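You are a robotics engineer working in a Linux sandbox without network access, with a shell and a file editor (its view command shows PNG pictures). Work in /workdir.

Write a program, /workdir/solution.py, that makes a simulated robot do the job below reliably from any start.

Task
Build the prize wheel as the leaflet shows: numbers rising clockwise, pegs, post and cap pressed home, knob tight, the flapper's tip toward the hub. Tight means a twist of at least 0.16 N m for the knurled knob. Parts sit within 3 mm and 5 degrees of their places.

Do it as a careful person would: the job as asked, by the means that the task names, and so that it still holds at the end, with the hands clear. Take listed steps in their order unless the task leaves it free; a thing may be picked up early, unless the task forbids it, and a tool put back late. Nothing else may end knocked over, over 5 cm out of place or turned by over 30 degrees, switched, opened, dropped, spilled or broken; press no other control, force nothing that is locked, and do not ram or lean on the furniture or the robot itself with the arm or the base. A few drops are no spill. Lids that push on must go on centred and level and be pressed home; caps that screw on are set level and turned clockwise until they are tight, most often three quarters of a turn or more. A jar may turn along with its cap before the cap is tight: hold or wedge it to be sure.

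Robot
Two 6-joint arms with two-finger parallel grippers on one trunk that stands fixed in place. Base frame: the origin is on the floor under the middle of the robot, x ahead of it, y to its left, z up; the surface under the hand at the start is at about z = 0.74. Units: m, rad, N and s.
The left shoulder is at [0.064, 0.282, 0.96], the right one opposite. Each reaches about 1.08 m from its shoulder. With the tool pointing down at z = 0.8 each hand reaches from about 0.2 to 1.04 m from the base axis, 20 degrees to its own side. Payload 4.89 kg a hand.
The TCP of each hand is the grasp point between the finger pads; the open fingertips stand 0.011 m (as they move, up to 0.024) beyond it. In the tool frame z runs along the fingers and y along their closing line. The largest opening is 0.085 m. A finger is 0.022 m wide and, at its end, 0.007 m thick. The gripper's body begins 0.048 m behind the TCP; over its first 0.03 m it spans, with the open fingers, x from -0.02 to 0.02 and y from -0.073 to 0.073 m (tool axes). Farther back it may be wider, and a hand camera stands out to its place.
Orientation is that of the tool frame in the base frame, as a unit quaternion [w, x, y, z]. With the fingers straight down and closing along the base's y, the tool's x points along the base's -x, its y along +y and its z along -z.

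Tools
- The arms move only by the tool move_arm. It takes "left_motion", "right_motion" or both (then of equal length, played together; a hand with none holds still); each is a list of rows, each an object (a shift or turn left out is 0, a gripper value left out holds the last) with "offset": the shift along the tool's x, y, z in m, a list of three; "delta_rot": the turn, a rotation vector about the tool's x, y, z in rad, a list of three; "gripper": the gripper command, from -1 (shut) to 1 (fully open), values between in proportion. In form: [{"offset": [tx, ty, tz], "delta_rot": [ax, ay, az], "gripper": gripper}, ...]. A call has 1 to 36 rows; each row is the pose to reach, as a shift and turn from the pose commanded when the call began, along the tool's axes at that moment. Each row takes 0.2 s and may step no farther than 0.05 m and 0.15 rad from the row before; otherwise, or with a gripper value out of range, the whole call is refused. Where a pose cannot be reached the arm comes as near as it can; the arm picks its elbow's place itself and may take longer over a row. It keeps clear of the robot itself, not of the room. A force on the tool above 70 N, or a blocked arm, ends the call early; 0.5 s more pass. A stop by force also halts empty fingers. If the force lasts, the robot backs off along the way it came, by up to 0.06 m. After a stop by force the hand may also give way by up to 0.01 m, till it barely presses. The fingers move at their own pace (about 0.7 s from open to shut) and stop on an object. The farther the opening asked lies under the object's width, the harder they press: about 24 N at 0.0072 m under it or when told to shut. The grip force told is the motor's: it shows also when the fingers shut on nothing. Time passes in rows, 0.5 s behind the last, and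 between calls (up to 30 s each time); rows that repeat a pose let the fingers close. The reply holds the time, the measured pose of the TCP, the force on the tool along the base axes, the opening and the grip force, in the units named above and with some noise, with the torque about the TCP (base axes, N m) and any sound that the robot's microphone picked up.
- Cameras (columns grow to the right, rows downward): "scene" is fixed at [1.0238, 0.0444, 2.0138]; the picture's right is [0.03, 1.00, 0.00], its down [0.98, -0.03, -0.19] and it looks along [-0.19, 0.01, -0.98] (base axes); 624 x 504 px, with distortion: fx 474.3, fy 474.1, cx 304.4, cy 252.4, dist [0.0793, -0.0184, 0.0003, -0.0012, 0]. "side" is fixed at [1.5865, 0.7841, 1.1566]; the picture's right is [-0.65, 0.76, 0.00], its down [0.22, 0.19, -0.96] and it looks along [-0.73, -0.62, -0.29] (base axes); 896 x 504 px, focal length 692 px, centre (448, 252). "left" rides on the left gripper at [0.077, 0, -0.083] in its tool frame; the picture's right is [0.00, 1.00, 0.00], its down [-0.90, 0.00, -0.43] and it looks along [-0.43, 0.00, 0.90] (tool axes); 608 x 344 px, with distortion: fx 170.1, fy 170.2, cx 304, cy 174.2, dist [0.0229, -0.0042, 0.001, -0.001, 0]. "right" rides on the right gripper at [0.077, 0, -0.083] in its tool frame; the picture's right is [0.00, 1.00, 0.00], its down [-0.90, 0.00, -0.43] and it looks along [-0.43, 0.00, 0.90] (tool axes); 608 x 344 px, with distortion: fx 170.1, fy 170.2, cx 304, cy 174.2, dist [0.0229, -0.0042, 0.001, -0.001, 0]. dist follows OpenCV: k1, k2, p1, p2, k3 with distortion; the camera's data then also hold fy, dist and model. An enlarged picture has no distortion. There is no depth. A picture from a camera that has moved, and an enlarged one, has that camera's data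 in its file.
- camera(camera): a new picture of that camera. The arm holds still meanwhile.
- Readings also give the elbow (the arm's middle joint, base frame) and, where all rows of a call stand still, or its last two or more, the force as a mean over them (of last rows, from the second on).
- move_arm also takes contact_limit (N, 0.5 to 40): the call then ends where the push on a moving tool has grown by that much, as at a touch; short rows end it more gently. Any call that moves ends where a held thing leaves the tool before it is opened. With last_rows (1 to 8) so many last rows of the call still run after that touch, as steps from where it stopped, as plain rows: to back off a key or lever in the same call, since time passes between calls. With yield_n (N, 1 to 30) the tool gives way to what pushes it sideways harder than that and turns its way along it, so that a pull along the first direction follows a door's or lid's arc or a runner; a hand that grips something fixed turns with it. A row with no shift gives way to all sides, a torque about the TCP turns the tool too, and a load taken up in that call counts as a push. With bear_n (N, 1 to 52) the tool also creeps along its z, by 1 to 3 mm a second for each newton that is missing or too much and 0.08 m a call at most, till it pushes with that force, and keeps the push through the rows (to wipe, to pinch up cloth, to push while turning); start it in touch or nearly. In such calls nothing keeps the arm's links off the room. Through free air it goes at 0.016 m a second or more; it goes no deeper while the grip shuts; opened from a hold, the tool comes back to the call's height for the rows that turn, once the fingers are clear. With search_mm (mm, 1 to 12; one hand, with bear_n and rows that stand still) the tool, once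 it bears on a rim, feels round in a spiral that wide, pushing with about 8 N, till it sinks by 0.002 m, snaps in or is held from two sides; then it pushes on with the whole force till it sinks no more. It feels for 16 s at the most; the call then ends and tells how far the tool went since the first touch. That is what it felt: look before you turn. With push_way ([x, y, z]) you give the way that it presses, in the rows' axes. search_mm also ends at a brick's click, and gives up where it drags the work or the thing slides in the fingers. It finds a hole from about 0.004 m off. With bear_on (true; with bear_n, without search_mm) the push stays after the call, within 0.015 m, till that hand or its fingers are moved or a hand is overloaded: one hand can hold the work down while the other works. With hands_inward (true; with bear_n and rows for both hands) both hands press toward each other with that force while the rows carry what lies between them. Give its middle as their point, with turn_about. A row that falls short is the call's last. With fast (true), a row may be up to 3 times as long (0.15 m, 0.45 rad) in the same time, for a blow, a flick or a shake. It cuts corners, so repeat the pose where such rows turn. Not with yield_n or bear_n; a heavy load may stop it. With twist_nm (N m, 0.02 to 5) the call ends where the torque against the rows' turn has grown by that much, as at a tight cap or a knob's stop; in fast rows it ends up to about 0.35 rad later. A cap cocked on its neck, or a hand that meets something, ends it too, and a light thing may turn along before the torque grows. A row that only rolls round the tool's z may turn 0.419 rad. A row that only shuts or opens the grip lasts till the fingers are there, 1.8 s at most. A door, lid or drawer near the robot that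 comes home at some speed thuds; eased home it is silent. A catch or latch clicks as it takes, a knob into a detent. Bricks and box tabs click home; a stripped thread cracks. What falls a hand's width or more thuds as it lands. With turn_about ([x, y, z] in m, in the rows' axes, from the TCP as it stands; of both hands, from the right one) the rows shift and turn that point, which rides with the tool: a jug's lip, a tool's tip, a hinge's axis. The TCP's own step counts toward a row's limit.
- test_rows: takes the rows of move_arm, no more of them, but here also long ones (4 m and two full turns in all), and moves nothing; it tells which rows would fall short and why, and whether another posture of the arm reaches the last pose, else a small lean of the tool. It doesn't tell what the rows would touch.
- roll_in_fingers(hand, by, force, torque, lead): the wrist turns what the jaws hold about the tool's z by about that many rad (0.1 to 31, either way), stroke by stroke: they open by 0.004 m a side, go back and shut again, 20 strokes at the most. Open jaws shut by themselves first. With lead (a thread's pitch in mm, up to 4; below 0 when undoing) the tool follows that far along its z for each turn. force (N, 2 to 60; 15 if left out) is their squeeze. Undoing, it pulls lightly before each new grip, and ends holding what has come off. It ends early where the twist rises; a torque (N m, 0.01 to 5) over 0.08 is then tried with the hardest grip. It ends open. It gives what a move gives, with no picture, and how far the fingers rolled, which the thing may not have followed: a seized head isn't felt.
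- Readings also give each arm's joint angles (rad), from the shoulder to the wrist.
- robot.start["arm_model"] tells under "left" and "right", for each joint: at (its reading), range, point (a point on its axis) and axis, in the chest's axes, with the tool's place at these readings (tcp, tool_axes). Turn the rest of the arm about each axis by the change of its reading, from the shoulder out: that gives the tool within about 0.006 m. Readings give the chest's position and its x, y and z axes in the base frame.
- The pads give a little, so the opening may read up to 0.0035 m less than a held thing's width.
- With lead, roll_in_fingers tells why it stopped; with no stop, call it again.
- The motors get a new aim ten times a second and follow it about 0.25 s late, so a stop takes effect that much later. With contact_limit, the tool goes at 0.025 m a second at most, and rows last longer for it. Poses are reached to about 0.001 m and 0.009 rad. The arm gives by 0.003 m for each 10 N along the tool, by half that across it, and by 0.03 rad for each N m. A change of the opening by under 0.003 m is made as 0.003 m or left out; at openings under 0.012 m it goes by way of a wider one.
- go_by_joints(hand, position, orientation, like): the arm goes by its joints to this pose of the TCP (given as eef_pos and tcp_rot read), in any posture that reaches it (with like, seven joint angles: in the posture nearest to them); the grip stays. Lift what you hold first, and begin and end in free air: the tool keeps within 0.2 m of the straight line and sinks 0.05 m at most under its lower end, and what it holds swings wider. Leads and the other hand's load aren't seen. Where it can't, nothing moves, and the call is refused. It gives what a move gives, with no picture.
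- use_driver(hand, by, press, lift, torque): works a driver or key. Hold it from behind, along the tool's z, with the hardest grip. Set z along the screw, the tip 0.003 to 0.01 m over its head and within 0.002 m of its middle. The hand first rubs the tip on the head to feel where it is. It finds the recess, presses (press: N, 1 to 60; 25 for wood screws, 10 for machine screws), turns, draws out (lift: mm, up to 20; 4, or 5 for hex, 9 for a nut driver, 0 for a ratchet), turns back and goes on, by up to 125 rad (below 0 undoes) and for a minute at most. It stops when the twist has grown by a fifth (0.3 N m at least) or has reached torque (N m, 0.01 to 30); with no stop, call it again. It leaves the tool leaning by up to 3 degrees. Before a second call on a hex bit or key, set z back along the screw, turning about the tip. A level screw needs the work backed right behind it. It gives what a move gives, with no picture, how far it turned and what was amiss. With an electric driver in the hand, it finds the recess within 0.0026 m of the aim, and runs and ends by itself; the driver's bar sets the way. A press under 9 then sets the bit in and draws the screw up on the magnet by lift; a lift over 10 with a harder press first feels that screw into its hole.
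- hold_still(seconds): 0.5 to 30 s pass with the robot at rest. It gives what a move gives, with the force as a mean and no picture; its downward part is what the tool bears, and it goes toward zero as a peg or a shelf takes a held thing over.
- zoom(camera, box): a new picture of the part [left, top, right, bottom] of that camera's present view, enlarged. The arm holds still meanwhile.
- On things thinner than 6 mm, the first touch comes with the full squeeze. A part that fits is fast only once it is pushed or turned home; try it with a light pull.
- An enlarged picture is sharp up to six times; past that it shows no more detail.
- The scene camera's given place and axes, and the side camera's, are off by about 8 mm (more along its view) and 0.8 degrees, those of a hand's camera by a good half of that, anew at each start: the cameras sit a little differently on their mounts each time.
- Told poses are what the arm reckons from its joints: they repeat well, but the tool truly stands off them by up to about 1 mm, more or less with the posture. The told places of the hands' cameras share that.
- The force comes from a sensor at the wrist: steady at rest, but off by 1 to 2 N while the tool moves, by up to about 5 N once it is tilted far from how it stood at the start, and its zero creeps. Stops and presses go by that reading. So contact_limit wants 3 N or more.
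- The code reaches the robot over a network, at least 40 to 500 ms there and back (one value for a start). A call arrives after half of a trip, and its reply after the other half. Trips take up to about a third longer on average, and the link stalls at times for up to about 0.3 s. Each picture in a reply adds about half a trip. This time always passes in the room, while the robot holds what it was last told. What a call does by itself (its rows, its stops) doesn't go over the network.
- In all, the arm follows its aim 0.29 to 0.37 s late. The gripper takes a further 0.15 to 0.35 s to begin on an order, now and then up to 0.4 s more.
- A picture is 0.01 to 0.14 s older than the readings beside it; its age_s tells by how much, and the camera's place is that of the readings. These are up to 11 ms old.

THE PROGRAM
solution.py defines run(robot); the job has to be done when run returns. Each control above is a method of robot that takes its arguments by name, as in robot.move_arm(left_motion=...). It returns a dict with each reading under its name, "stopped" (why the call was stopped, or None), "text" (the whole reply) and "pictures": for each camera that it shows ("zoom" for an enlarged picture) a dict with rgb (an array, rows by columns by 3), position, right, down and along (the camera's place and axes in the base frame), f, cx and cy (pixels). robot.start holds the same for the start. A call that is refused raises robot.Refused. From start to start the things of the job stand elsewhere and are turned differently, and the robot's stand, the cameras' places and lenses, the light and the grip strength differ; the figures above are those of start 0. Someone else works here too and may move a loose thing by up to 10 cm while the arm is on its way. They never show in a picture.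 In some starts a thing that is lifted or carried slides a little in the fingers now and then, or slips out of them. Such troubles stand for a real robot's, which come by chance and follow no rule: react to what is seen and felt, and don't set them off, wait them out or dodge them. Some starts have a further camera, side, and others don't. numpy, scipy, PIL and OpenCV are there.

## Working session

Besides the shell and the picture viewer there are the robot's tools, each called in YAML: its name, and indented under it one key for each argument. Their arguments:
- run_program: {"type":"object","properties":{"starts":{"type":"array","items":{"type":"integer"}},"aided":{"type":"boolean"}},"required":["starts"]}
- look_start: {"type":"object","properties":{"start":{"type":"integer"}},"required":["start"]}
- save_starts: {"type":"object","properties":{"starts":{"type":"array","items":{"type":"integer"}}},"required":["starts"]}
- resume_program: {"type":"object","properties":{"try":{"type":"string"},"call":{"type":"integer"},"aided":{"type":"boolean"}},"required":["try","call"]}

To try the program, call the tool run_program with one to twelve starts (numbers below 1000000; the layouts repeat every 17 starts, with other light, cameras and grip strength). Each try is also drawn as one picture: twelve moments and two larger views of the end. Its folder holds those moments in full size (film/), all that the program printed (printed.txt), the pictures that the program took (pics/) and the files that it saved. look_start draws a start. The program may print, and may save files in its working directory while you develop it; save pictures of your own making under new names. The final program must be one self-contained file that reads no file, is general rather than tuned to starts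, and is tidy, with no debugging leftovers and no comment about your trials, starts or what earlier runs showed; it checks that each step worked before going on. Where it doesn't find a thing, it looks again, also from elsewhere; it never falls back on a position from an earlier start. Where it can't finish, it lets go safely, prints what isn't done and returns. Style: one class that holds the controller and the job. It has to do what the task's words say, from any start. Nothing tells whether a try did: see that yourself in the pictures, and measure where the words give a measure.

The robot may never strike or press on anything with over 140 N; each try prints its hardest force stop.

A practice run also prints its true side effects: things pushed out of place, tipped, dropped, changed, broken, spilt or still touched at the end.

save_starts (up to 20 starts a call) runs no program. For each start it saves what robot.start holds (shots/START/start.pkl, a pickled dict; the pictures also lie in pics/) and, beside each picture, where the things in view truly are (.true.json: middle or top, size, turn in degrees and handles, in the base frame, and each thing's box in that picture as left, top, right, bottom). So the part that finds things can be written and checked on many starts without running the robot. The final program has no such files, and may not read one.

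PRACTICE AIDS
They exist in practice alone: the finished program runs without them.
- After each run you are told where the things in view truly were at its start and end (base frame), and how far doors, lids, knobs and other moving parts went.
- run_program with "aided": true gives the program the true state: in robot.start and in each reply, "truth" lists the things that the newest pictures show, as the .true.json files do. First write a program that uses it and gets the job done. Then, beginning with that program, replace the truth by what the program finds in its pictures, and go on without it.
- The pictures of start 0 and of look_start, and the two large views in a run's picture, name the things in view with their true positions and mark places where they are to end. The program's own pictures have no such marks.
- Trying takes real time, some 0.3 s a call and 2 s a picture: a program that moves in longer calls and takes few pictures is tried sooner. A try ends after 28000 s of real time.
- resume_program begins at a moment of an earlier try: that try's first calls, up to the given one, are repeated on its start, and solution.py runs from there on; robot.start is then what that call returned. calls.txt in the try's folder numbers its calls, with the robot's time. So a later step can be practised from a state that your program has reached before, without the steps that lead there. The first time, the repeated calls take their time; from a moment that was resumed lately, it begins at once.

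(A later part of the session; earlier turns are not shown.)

View /workdir/view/m.png

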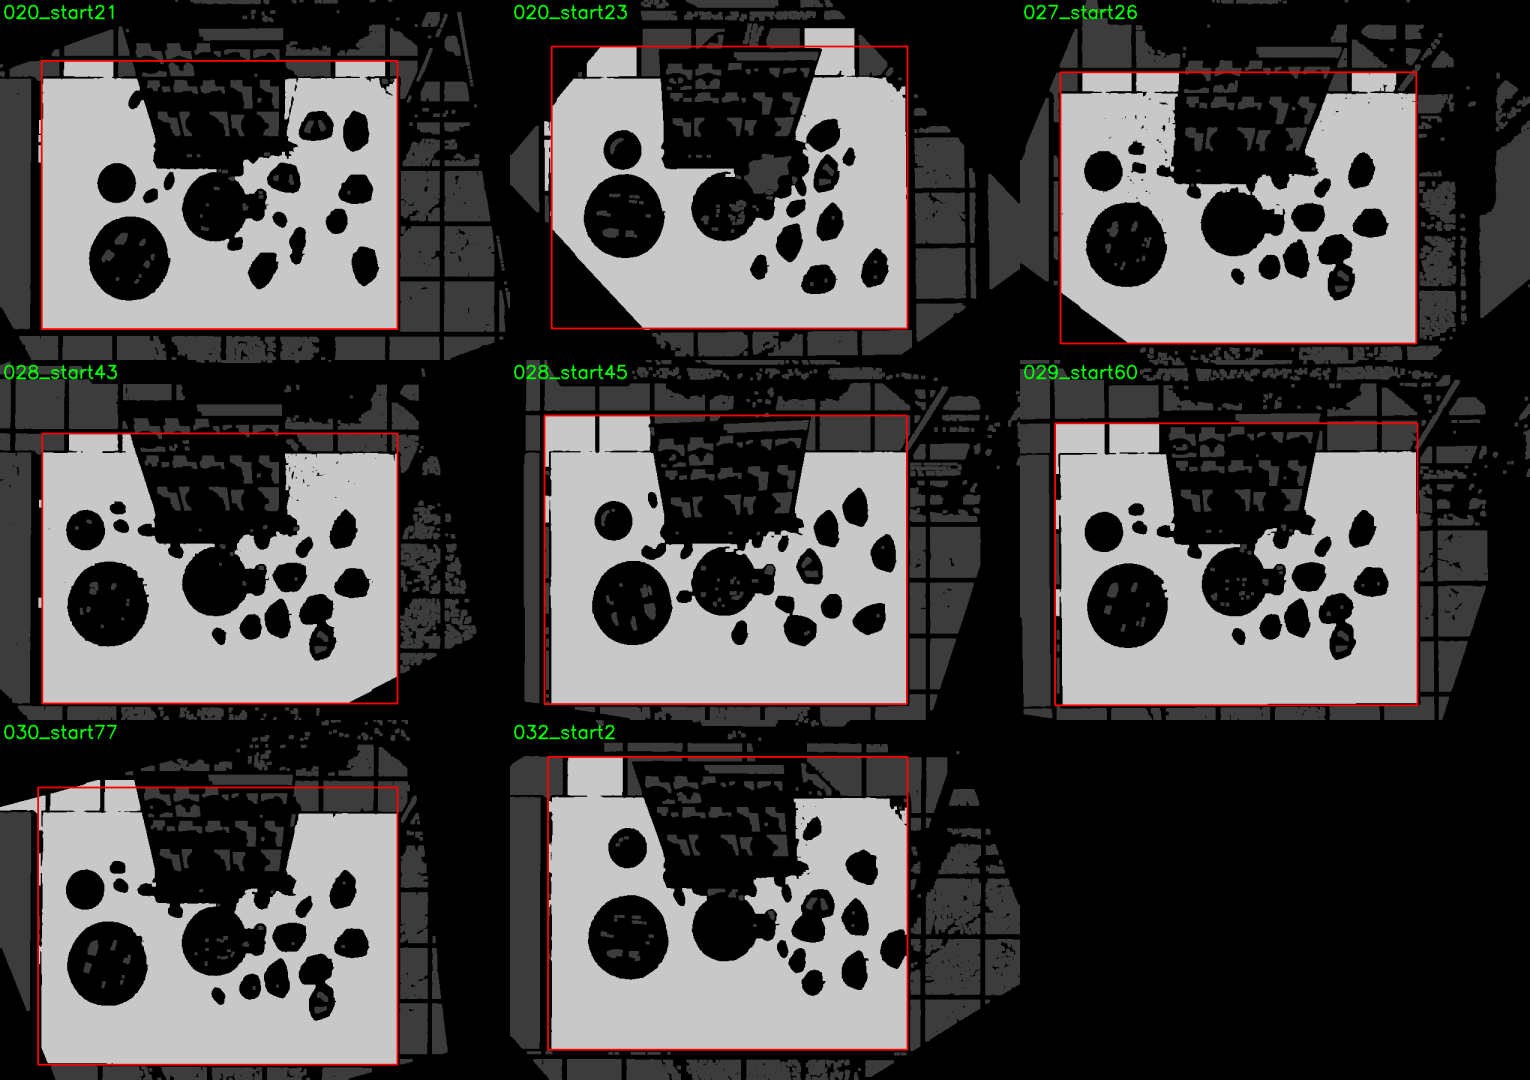

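```bash
cd /workdir && wc -l src/*.py && cat src/a_head.py src/b_kit.py
```

```text
   222 src/a_head.py
   210 src/b_kit.py
   149 src/c_link.py
   111 src/d_arm.py
   127 src/e_fit.py
   145 src/f_find.py
   178 src/g_plan.py
   310 src/h_eye.py
   335 src/i_job.py
    89 src/z_dev.py
  1876 total
"""Builds the prize wheel of the leaflet with two arms.

The scene camera charts the table, and the hand cameras measure each part and its seat by fitting
known outlines to their pictures. A planner chooses hand, grasp and way. Each part is looked at in
the hand, felt into its seat and checked there before the next step begins.
"""
from types import SimpleNamespace as Record

import cv2
import numpy as np
from scipy.spatial import ConvexHull
from scipy.spatial.transform import Rotation

MM = 0.001
DEG = np.pi / 180
UP = np.array([0.0, 0.0, 1.0])
TABLE = 0.74
HANDS = ("left", "right")


# ---------------------------------------------------------------- rigid poses (4 x 4)

def pose(place=(0, 0, 0), axes=np.eye(3)):
    T = np.eye(4)
    T[:3, :3], T[:3, 3] = axes, place
    return T


def shift(x=0.0, y=0.0, z=0.0):
    return pose((x, y, z))


def turn(x=0.0, y=0.0, z=0.0):
    return pose(axes=cv2.Rodrigues(np.array([x, y, z], float))[0])


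def inverse(T):
    return pose(-T[:3, :3].T @ T[:3, 3], T[:3, :3].T)


def carry(T, points):
    return points @ T[:3, :3].T + T[:3, 3]


def rotvec(T):
    return Rotation.from_matrix(T[..., :3, :3]).as_rotvec()


def nudged(T, twist):
    """T shifted by twist[:3] and turned about its own origin by twist[3:], in outer axes."""
    return pose(T[:3, 3] + twist[:3], turn(*twist[3:])[:3, :3] @ T[:3, :3])


def twist_between(A, B):
    return np.r_[B[:3, 3] - A[:3, 3], rotvec(B @ inverse(A))]


def heading(T):
    return float(np.arctan2(T[1, 0], T[0, 0]))


def wrap(angle, period=2 * np.pi):
    return (angle + period / 2) % period - period / 2


def norm(v):
    return np.linalg.norm(v, axis=-1)


def unit(v):
    return v / np.maximum(norm(v), 1e-12)[..., None]


def polar(radius, angle):
    return np.stack([radius * np.cos(angle), radius * np.sin(angle)], -1)


def spins(count):
    return np.array([turn(z=2 * np.pi * k / count) for k in range(count)])


def grid(*axes):
    return np.stack(np.meshgrid(*axes, indexing="ij"), -1).reshape(-1, len(axes)).astype(float)


def span(reach, step):
    return np.arange(-round(reach / step), round(reach / step) + 1) * step


# ---------------------------------------------------------------- shapes (measures in mm)
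# A shape holds edge samples (point, tangent, the normals of the two faces, whether the edge
# shows also where it is no outline), the cones whose outline depends on the view, and convex
# solids.

def bevels(fineness):
    """Directions to all sides."""
    ways = grid(*[span(fineness, 1)] * 3)
    return unit(ways[np.abs(ways).max(1) == fineness])


def solid(corners, fineness=1):
    """A convex solid as its bounding planes. Those that cut its edges tell the room around it better."""
    normals = np.unique(np.vstack([ConvexHull(corners).equations[:, :3], bevels(fineness)]).round(6), axis=0)
    return Record(corners=corners, normals=normals, offsets=(corners @ normals.T).max(0))


def placed(solids, T):
    return [Record(corners=carry(T, s.corners), normals=s.normals @ T[:3, :3].T,
                   offsets=s.offsets + s.normals @ T[:3, :3].T @ T[:3, 3]) for s in solids]


def shape(edges=(), cones=(), solids=()):
    return Record(edges=np.vstack([np.zeros((0, 13)), *edges]), cones=list(cones), solids=list(solids))


def joined(*shapes):
    return shape([s.edges for s in shapes], [c for s in shapes for c in s.cones],
                 [b for s in shapes for b in s.solids])


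def moved(body, T):
    """An upright shape, shifted and turned about the vertical."""
    vectors = [body.edges[:, k:k + 3] @ T[:3, :3].T for k in (3, 6, 9)]
    cones = [np.r_[carry(T, np.r_[c[:2], 0])[:2], c[2:] + (0, T[2, 3], 0, T[2, 3])] for c in body.cones]
    return shape([np.c_[carry(T, body.edges[:, :3]), *vectors, body.edges[:, 12]]], cones, placed(body.solids, T))


def circle(radius, z, at, below=(0, 1), above=(0, 1), crisp=True):
    count = 12 * int(np.clip(2 + radius // 5.3, 2, 14))
    out = np.c_[polar(1, np.arange(count) * 2 * np.pi / count), np.zeros(count)]
    faces = [out * n[0] + UP * n[1] for n in (below, above)]
    return np.c_[(out * radius + [*at, z]) * MM, np.cross(UP, out), *faces, np.full(count, crisp)]


def ring(radius, z, at=(0, 0)):
    """A hole's mouth or a painted line."""
    return shape([circle(radius, z, at)])


def lathe(profile, at=(0, 0), crisp=()):
    """A convex body of revolution; the profile lists (radius, z) from the bottom up."""
    profile = np.array(profile, float)
    steps = np.diff(profile, axis=0)
    normals = [(0, -1), *unit(np.c_[steps[:, 1], -steps[:, 0]]), (0, 1)]
    edges = [circle(r, z, at, normals[k], normals[k + 1], k in crisp) for k, (r, z) in enumerate(profile)]
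    cones = [np.r_[at, profile[k], profile[k + 1]] * MM for k in range(len(steps)) if steps[k, 1] > 0.9]
    rim = polar(1, np.arange(24) * np.pi / 12)
    widest = np.flatnonzero(profile[:, 0] == profile[:, 0].max())[-1]
    rings = (profile[widest, 0], profile[0, 1]), profile[widest], profile[-1]
    if profile[0, 0] < profile[widest, 0] - 0.1:
        rings = profile[0], *rings[1:]
    return shape(edges, cones, [solid(np.vstack([np.c_[rim * r + at, np.full(24, z)] for r, z in rings]) * MM)])


def prism(outline, low, high, spacing=2.0, crisp=True):
    """A convex, anticlockwise outline drawn up from low to high."""
    outline = np.array(outline, float)
    edges = []
    for a, b in zip(outline, np.roll(outline, -1, 0)):
        count = int(norm(b - a) / spacing + 0.77) or 1
        points = a + np.outer((np.arange(count) + 0.5) / count, b - a)
        along = np.r_[unit(b - a), 0]
        for z, face, shows in ((low, -UP, False), (high, UP, crisp)):
            rest = np.r_[along, np.cross(along, UP), face, shows]
            edges.append(np.c_[points * MM, np.full(count, z * MM), np.tile(rest, (count, 1))])
    for before, a, b in zip(np.roll(outline, 1, 0), outline, np.roll(outline, -1, 0)):
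        faces = [np.cross(np.r_[unit(d), 0], UP) for d in (a - before, b - a)]
        if faces[0] @ faces[1] < 0.9:
            edges += [np.r_[np.r_[a, z] * MM, UP, *faces, 0] for z in np.linspace(low, high, 6)[1:-1]]
    corners = [np.r_[p, z] for p in outline for z in (low, high)]
    return shape(edges, solids=[solid(np.array(corners) * MM)])


def block(x, y, z, spacing=2.0, crisp=True):
    return prism([(x[0], y[0]), (x[1], y[0]), (x[1], y[1]), (x[0], y[1])], *z, spacing, crisp)


def hidden(solids, points, eye, margin=0.3 * MM):
    """Which points have one of the solids between them and the eye."""
    out = np.zeros(len(points), bool)
    rays = eye - points
    for s in solids:
        beyond = s.normals @ eye > s.offsets - margin
        room = s.offsets - margin - points @ s.normals.T
        near = np.flatnonzero(~(room[:, beyond] < 0).any(1))
        rate = rays[near] @ s.normals.T
        t = room[near] / np.where(np.abs(rate) < 1e-12, 1e-12, rate)
        out[near] |= np.where(rate < 0, t, 0).max(1) < np.where(rate >= 0, t, 1).min(1)
    return out


def gaps(solids, centres, radii, most):
    """The free room between each sphere and the solids, up to most."""
    out = np.full(len(centres), most)
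    low, high = ((centres + sign * (radii + most)[:, None]).T.copy() for sign in (-1, 1))
    for s in solids:
        near = np.flatnonzero(low[2] < s.corners[:, 2].max())
        for k in (0, 1):
            near = near[(low[k, near] < s.corners[:, k].max()) & (high[k, near] > s.corners[:, k].min())]
        out[near] = np.minimum(out[near], (centres[near] @ s.normals.T - s.offsets).max(1) - radii[near])
    return out


def outline_of(body, eye):
    """Points and tangents of the edges that a shape shows to an eye in its frame."""
    e = body.edges
    first, second = (((eye - e[:, :3]) * e[:, k:k + 3]).sum(1) > 0 for k in (6, 9))
    rows = [e[(first != second) | (first & (e[:, 12] > 0)), :6]]
    for x, y, r0, z0, r1, z1 in body.cones:
        away = eye[:2] - (x, y)
        cosine = (r0 + (r1 - r0) / (z1 - z0) * (eye[2] - z0)) / max(norm(away), 1e-9)
        if abs(cosine) < 1:
            count = int((z1 - z0) / (1.3 * MM)) + 1
            for angle in np.arctan2(away[1], away[0]) + np.array([-1, 1]) * np.arccos(cosine):
                a, b = (np.r_[polar(r, angle) + (x, y), z] for r, z in ((r0, z0), (r1, z1)))
                points = a + np.outer((np.arange(count) + 0.5) / count, b - a)
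                rows.append(np.c_[points, np.tile(unit(b - a), (count, 1))])
    rows = np.vstack(rows)
    rows = rows[~hidden(body.solids, rows[:, :3], eye)]
    return rows[:, :3], rows[:, 3:]


# ---------------------------------------------------------------- the robot

MIRROR = dict(left=np.array([1, -1, 1]), right=np.ones(3))  # the left arm is the right one's mirror image
SHOULDER = np.array([0.06, -0.42, 0.96])
UPPER_ARM, FOREARM, WRIST_ASIDE, WRIST_LINK, HAND_LENGTH = 0.425, 0.392, 0.134, 0.1, 0.242
JOINT_LIMITS = np.array([(-1.6, 1.6), (-0.7, 1.85), (0.22, 2.6), (-1.25, 1.25), (0.4, 2.74), (-3.0, 3.0)]).T
DOWN = pose(axes=np.diag([-1.0, 1.0, -1.0]))
PARKED = {hand: shift(*MIRROR[hand] * (0.42, -0.45, 1.12)) @ DOWN for hand in HANDS}
# Spheres along upper arm, elbow, forearm and wrist: shares of the two long limbs, the offset to the
# inner side, the share of the wrist's link, and the radius with a margin.
ARM_SPHERES = np.array([*[(k, 0, 0.138, 0, 0.074) for k in np.linspace(0.45, 1, 10)],
                        *[(1, 0, k, 0, 0.064 + 0.07 * k) for k in (0.03, 0.065, 0.1)],
                        *[(1, k, 0.007, 0, 0.05) for k in np.linspace(0.1, 0.9, 9)], (1, 1, 0, 0, 0.072),
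                        *[(1, 1, k, 0, 0.055) for k in (-0.025, 0.05, 0.09)],
                        *[(1, 1, 0.134, k, 0.055) for k in (-0.25, 0.1, 0.5, 1.1)]])
HOVER, CLOSE, WAY_ROOM = 50 * MM, 14 * MM, 20 * MM
TURN_COST, STAGE_COST, DRAG_COST, GRAZE_COST = 1.0, 2.5, 5.0, 6.0
ROW_SHIFT, ROW_TURN = 40 * MM, 0.12
GIVE = np.array([0.15, 0.15, 0.3]) * MM  # of the arm, for each newton
OPEN, PAD_HALF = 85.2 * MM, 11 * MM
GROUND = placed(block((-2000, 2000), (-2000, 2000), (-99, 0), 999).solids, shift(z=TABLE))
HAND = block((-22, 22), (-75, 75), (-85, 25)).solids + block((-60, 100), (-50, 50), (-300, -80)).solids
# What each arm has to keep clear of: the bench, and the other arm with its parked hand.
BODY = {hand: block((-300, 180), (-600, 600), (0, 800), 999).solids + block((-200, 170), across, (800, 1450), 999).solids
        + placed(HAND, PARKED[other]) + placed(HAND, shift(z=-0.12) @ PARKED[other])
        for hand, other, across in (("left", "right", (-550, -180)), ("right", "left", (180, 550)))}


def fingertip(width):
    """How far the fingers reach beyond the TCP at this opening."""
    return (np.sqrt(57.15 ** 2 - (width / MM / 2 - 6.3) ** 2) - 33.3) * MM


def hand_spheres(width):
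    """Spheres (x, y, z, radius) that fill the hand; all but the fingers' hold a margin."""
    y, tip = width / MM / 2, fingertip(width) / MM
    side = [(x, y + 3.3, tip - 3.3 - back, 3.3) for x in (-7.7, -2.6, 2.6, 7.7) for back in (0, 5, 10, 16, 23, 30)]
    side += [(x, y + 8.3, tip - back, 5) for x in (-2.5, 2.5) for back in (11, 18, 26, 34)]
    side += [(x, y + out, tip - back, 12) for x in (-6, 6) for out, back in ((9, 47), (23, 54))]
    side += [(0, y / 2 + 16, tip - 65, 24), (0, y / 2 + 30, tip - 72, 24), (0, 50, -80, 28), (0, 14, -70, 25),
             (-38, 14, -102, 27), (83, 14, -101, 26)]
    middle = [(55, 0, -112, 24), (0, 0, -112, 48), *[(0, 0, -back, 50) for back in (150, 190, 230, 270)]]
    return np.vstack([side, np.array(side) * (1, -1, 1, 1), middle]) * MM


def fingers(width):
    """Solids around the fingers, which hide things from the hand's camera."""
    y, tip = width / MM / 2, fingertip(width) / MM
    parts = ((12, [(y - 0.8, tip + 1), (y + 8, tip + 1), (y + 15, tip - 6), (y + 15, tip - 40), (y - 0.8, tip - 40)]),
             (21, [(y - 3, tip - 36), (y + 30, tip - 40), (76, -70), (0, -70), (0, -47)]))
    return [solid(np.array([(x, side * y, z) for x in (-half, half) for y, z in outline]) * MM)
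            for side in (-1, 1) for half, outline in parts]


# ---------------------------------------------------------------- the kit (measures in mm)

SOCKET, PEG_CIRCLE, SEGMENT_CIRCLE, POST_IN_RACK = 142, 109.4, 73, 112
HOLES = polar(PEG_CIRCLE, np.arange(6) * 60 * DEG)

BASE = joined(lathe([(94, 0), (95, 1), (95, 10), (94.4, 11.4), (93, 12)]),
              block((80, 130), (-17.4, 17.4), (0, 12.3), crisp=False),
              lathe([(18, 0), (18, 21), (17, 22)], (SOCKET, 0)), ring(4.3, 22, (SOCKET, 0)),
              shape(solids=lathe([(92, 12), (30, 22)]).solids),
              lathe([(5, 22), (5, 72)]), lathe([(4.2, 72), (4.2, 82.5), (3, 84)]))
BEARING = joined(lathe([(23.4, 0), (24, 0.6), (24, 9.2), (23.2, 10)]), ring(23.2, 10), ring(6.7, 10))
WHEEL = joined(lathe([(118, 0), (118, 12)], crisp=(1,)), lathe([(19, 12), (19, 23.2), (18.2, 24)]),
               ring(5.8, 24))
MOUTHS = joined(*[ring(3.1, 12, at) for at in HOLES])
RIBS = shape([moved(block((42, 98), (-1.4, 1.4), (12, 14.5), 3.0, False), spin).edges for spin in spins(6)])
SEGMENT = prism(np.vstack([polar(98.5, np.linspace(-28.8, 28.8, 13) * DEG), [(45.8, 24), (45.8, -24)]])
                - (SEGMENT_CIRCLE, 0), 0, 11.4)
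PEG = joined(lathe([(1.8, 0), (3, 1.5), (3, 10)]), lathe([(5, 10), (5, 34.3), (3.7, 36)]))
COVER = joined(lathe([(55, 0), (55, 4.2), (54.4, 4.8)]), ring(47, 4.8), ring(50, 4.8),
               lathe([(19.8, 4.8), (19.8, 15.2), (19, 16)]), ring(5.8, 16))
KNOB = lathe([(15.3, 0), (16.3, 1), (16.3, 11.5), (14.4, 14.7), (7.2, 17)])
POST = joined(lathe([(2.6, -14), (4, -12.5), (4, 0)]), lathe([(8, 0), (8, 35)], crisp=(1,)),
              lathe([(3.5, 35), (3.5, 51), (2.2, 53)]))
FLAPPER = joined(lathe([(9.8, 0), (10.5, 0.8), (10.5, 9.3), (9.8, 10)]), ring(3.9, 10),
                 prism([(5, -8.3), (39.6, -1), (39.6, 1), (5, 8.3)], 0, 10, 1.3, False))
CAP = lathe([(8.6, 0), (9, 0.5), (9, 12), (6.5, 14.4), (3, 15.8)])
RACK = block((-133, 133), (-15, 15), (0, 15))
LEAN = turn(y=61 * DEG)
LEAFLET = shape([block((-308, 0), (-210, 210), (-2, 0), 5.0).edges], solids=[
    solid(np.array([(x, y, z) for x, z in ((0, 0), (-308, 0), (-118, -212)) for y in (-210, 210)]) * MM, 3)])

# Brightness, red over green and green over blue, as log ratios to the bare table: middle and spread.
COLOURS = dict(
    red=((-0.95, 1.35, 0.1), (0.7, 0.65, 0.45)), yellow=((-0.42, 0.14, 1.65), (0.35, 0.15, 0.65)),
    green=((-0.86, -1.45, 0.4), (0.45, 0.65, 0.3)), white=((0.33, -0.05, -0.1), (0.2, 0.07, 0.08)),
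    blue=((-0.7, -1.15, -0.77), (0.45, 0.55, 0.35)), orange=((-0.6, 0.6, 1.25), (0.45, 0.2, 0.7)),
    wood=((-0.3, 0.165, 0.45), (0.6, 0.1, 0.3)), brass=((-0.7, 0.16, 1.05), (1.2, 0.2, 0.72)),
    steel=((-0.45, -0.13, -0.19), (1.1, 0.11, 0.12)), black=((-1.35, -0.07, -0.15), (0.8, 0.28, 0.38)),
    enamel=((-1.05, -0.58, 0.0), (0.75, 0.48, 0.22)), teak=((-0.7, 0.22, 0.13), (0.9, 0.14, 0.22)),
    rubber=((-1.4, -0.19, -0.29), (0.85, 0.22, 0.24)))


def grasps(width, low, angles=(0,), tilts=(0, 12, 24, 35, 45), at=(0, 0), askew=0, pad=-8):
    """Tool poses over a resting part. The closing line is level, at one of the angles to the part's
    y; the tool leans about it by a tilt, either way, and the pads end low above the part's foot.
    Leaning pads touch it that far from their middle. Fingers that come askew need a wider span and
    turn the part square as they close."""
    tip, out = fingertip(width * MM), []
    for angle, tilt in grid(angles, np.union1d(tilts, np.negative(tilts))) * DEG:
        tool = turn(z=angle) @ DOWN @ turn(y=tilt)
        touch = carry(tool, np.array([pad * MM * np.clip(tilt / (15 * DEG), -1, 1), 0, tip - 3 * MM]))
        lowest = carry(tool, np.array([(side * PAD_HALF, 0, tip) for side in (-1, 1)]))[:, 2].min()
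        there, tool = shift(*np.array(at) * MM), shift(*-touch[:2], low * MM - lowest) @ tool
        out.append(Record(tool=there @ turn(z=askew * DEG) @ tool, square=there @ tool, width=width * MM, tilt=tilt,
                          span=width * MM + 2 * PAD_HALF * abs(askew) * DEG, rough=False))
    return out


def kind(body, colour, turns=1, holds=(), rough=(), rest=np.eye(4), pulls=range(0, 360, 15), righted=None):
    """A sort of thing. It rests on the table in the pose rest, and turns headings tell it apart.
    The rough grasps only serve to get it out of a tight place, and so do a fingertip's pulls, in these
    directions. A part that is upside down has to be laid down righted before it can be fitted."""
    corners = np.vstack([s.corners for s in body.solids])
    holds = [Record(**{**vars(hold), "tool": inverse(rest) @ hold.tool, "square": inverse(rest) @ hold.square, "rough": k > 0})
             for k, some in enumerate((holds, rough)) for hold in some]
    return Record(body=body, colour=colour, turns=turns, holds=holds, rest=rest, pulls=np.array(pulls) * DEG,
                  righted=righted, corners=corners, radius=norm(carry(rest, corners)[:, :2]).max())


def tipped(height, angle, middle):
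    """How a part rests that is tipped by an angle, with a point of its axis at a height."""
    return shift(z=height * MM) @ turn(y=angle * DEG) @ shift(z=-middle * MM)


PEG_HOLDS = grasps(10, 0.8, (0, 180), (0, 15, 25, 35, 45), (9, 0)) + grasps(10, 0.8, (0, 180), (0, 20), (-2, 0)) \
    + [hold for y in (-7, 0, 7) for hold in grasps(36, 1, (90, 270), (0,), (-2, y))] \
    + grasps(36, 0.8, (90, 270), (20, 40), (-2, 0))
PEG_ROUGH = [hold for x in (-3, 4, 11) for askew in (-32, -16, 16, 32)
             for hold in grasps(10, 0.8, (0, 180), (0, 15, 30, 45), (x, 0), askew)] \
    + [hold for x in (-12, 18) for askew in (-20, 0, 20) for hold in grasps(10, 0.8, (0, 180), (0,), (x, 0), askew)] \
    + [hold for x in (-8, 12) for askew in (-22, 0, 22) for hold in grasps(10, 0.8, (0, 180), (40,), (x, 0), askew)]
SEGMENTS = [f"segment {k + 1}" for k in range(6)]
PEGS = [f"peg {k + 1}" for k in range(6)]
KINDS = dict(
    base=kind(BASE, "enamel", 24),
    wheel=kind(WHEEL, "wood", 1, grasps(38, 14)),
    rack=kind(RACK, "teak", 72),
    leaflet=kind(LEAFLET, None, 48, rest=LEAN),
    cover=kind(COVER, "black", 1, grasps(39.6, 6.8)),
    **{name: kind(SEGMENT, colour, 36, grasps(52.7, 5.5, (90, 270), at=(-0.9, 0)))
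       for name, colour in zip(SEGMENTS, ("red", "yellow", "green", "white", "blue", "orange"))},
    post=kind(POST, "steel", 1, grasps(16, 12, tilts=(0, 12, 24)), pulls=()),
    bearing=kind(BEARING, "steel", 1, grasps(48, 1.8), grasps(48, 0.8, tilts=(38, 48), pad=4)),
    knob=kind(KNOB, "brass", 1, grasps(32.6, 3.5), grasps(32.6, 0.8, tilts=(38, 48), pad=9)),
    flapper=kind(FLAPPER, "red", 24, grasps(21, 1.8, (0, 180))),
    cap=kind(CAP, "rubber", 1, grasps(18, 2.5), grasps(18, 0.8, tilts=(38, 48), pad=9), pulls=()),
    **dict.fromkeys(PEGS, kind(PEG, "brass", 24, PEG_HOLDS, PEG_ROUGH, tipped(5, 90, 20), pulls=())))
# The other ways in which a part may come to rest when it has fallen.
FALLEN = dict(
    post=[kind(POST, "steel", 24, grasps(16, 1, (0, 180), (0, 25, 35, 45), (6, 0)),
               [hold for x in (-10, 8) for askew in (-25, 0, 25) for hold in grasps(16, 1, (0, 180), (0, 35), (x, 0), askew)],
               tipped(8, 90, 20), pulls=())],
    knob=[kind(KNOB, "brass", 24, grasps(32.6, 6, (0, 180), (0, 45), (9, 0)), rest=tipped(16.3, 90, 8), pulls=()),
          kind(KNOB, "brass", 1, grasps(32.6, 1, tilts=(45,), pad=0), rest=tipped(0, 180, 17), righted=tipped(16.3, 90, 8))],
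    flapper=[kind(FLAPPER, "red", 24, rest=shift(-14 * MM, 5 * MM, 10.5 * MM) @ turn(y=13.8 * DEG) @ turn(x=90 * DEG), pulls=(90, 270))],
    cap=[kind(CAP, "rubber", 24, grasps(18, 1, (0, 180), (0, 35, 45), (5, 0)), rest=tipped(9, 90, 8), pulls=()),
         kind(CAP, "rubber", 1, grasps(18, 1, tilts=(45,), pad=3), rest=tipped(0, 180, 15.8), pulls=(), righted=tipped(9, 90, 8))])

# Where each part belongs: on which thing, and the poses in its frame that would do.
ROUND = spins(24)
SEATS = dict(
    bearing=("base", shift(z=22 * MM) @ ROUND),
    wheel=("base", shift(z=32 * MM) @ ROUND),
    cover=("base", shift(z=56 * MM) @ ROUND),
    knob=("base", shift(z=72 * MM) @ ROUND),
    post=("base", shift(SOCKET * MM, 0, 21.5 * MM) @ ROUND),
    flapper=("post", np.array([shift(z=35 * MM) @ turn(z=np.pi)])),
    cap=("post", shift(z=45 * MM) @ ROUND),
    **dict.fromkeys(SEGMENTS, ("wheel", turn(z=30 * DEG) @ spins(6) @ shift(SEGMENT_CIRCLE * MM, 0, 12 * MM))),
    **dict.fromkeys(PEGS, ("wheel", np.vstack([shift(*at * MM, 2 * MM) @ ROUND for at in HOLES]))))
# Heights over each part's seat: where it first meets a rim, under which it has gone in, to which the hand
# lowers it at most, and under which a pushing fingertip shows it to be home, if it is pressed or screwed there.
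FITTINGS = {name: Record(entry=entry * MM, within=within * MM, lowest=lowest * MM, home=home and home * MM)
            for names, entry, within, lowest, home in (
                (["bearing"], 62, 4, -8, None), (["wheel"], 52, 4, -8, None), (SEGMENTS, 4, 2.2, -8, None),
                (PEGS, 10, 6.3, -8, -2.8), (["cover"], 28, 4, -8, None), (["knob"], 12, 10.8, -8, 6),
                (["post"], 14, 6, -8, 1), (["flapper"], 18, 5, -8, None), (["cap"], 8, 5, 3, 1)) for name in names}
THREAD_LEAD, TIGHT, WHEEL_PLAY = 1.25, 0.24, 0.7 * MM
# The pushes that a part gets till it is home: the force, and the reach of a wiggle that frees it if it is cocked.
WIGGLE = polar(np.sin(np.arange(30) * 36 * DEG), np.arange(30) * 6 * DEG)
PUSHES = [(12, 0), (20, 0), (24, 1.2 * MM), (30, 1.7 * MM), (36, 2 * MM)]
# Grasps for turning the things that are fitted, each with the alike poses that it may be taken in.
HANDLES = {name: Record(width=holds[0].width, tools=np.vstack([poses @ hold.tool for hold in holds])) for name, poses, holds in (
    ("hub", ROUND, grasps(38, 18, tilts=(0,))), ("peg", spins(6), grasps(10, 26, (0, 180), (0,), (PEG_CIRCLE, 0))),
    ("knob", ROUND, grasps(32.6, 5.5, tilts=(0,))), ("flapper", spins(2), grasps(21, 1.8, tilts=(0, 12))))}
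# How a part may have moved between the pads, in the tool's axes: how unlikely that is, the twists
# to try, and the likely rest of the twist.
ASIDE = span(1 * MM, 0.5 * MM)
SLIPS = [(doubt, twists, np.c_[[x * MM, 0.5 * MM, z * MM, 0.003, swing, 0.02]]) for doubt, twists, x, z, swing in (
    (0.0, grid(span(2.1 * MM, 0.5 * MM), ASIDE) @ [(0.78, 0, 0.62, 0, 0, 0), (0, 1, 0, 0, 0, 0)], 0.5, 0.2, 0.003),
    (0.03, grid(span(10 * MM, 0.7 * MM), ASIDE, *[[0]] * 4), 2, 0.2, 0.003),
    (0.06, grid([0], ASIDE, span(10 * MM, 0.7 * MM), [0], [0], [0]), 0.2, 2, 0.003),
    (0.18, grid(span(10 * MM, 1 * MM), [0], span(9 * MM, 1.5 * MM), [0], span(0.24, 0.06), [0]), 2, 2, 0.05))]
STEPS = [["bearing"], ["wheel"], *[[name] for name in SEGMENTS], PEGS, ["cover"], ["knob"], ["post"], ["flapper"], ["cap"]]
MOST_SETBACKS, MOST_MOVES = 10, 40  # for one part
SKIRT = lathe([(118, -32), (118, 0)]).solids + lathe([(103, 12), (103, 16)]).solids
BUILT = lathe([(121, 0), (121, 46)]).solids + lathe([(116, 46), (116, 72)]).solids

# ---------------------------------------------------------------- pictures

COLOUR_PLANES = np.array([[0.25, 0.25, 0.25], [0.9, -0.9, 0], [0.5, 0.5, -1.0]], np.float32)
TONE_PLANES = np.array([[1 / 3, 1 / 3, 1 / 3], [1, -1, 0], [0, 1, -1]], np.float32)
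DARK, GAMMA, EDGE_FLOOR, PIXEL_SHIFT = 14, 1.5, 0.012, -0.5
CELL, CHART_CORNER, CHART_SIZE, CHART_LEVEL = 2 * MM, np.array([0.1, -0.85]), (600, 850), TABLE + 9 * MM
```

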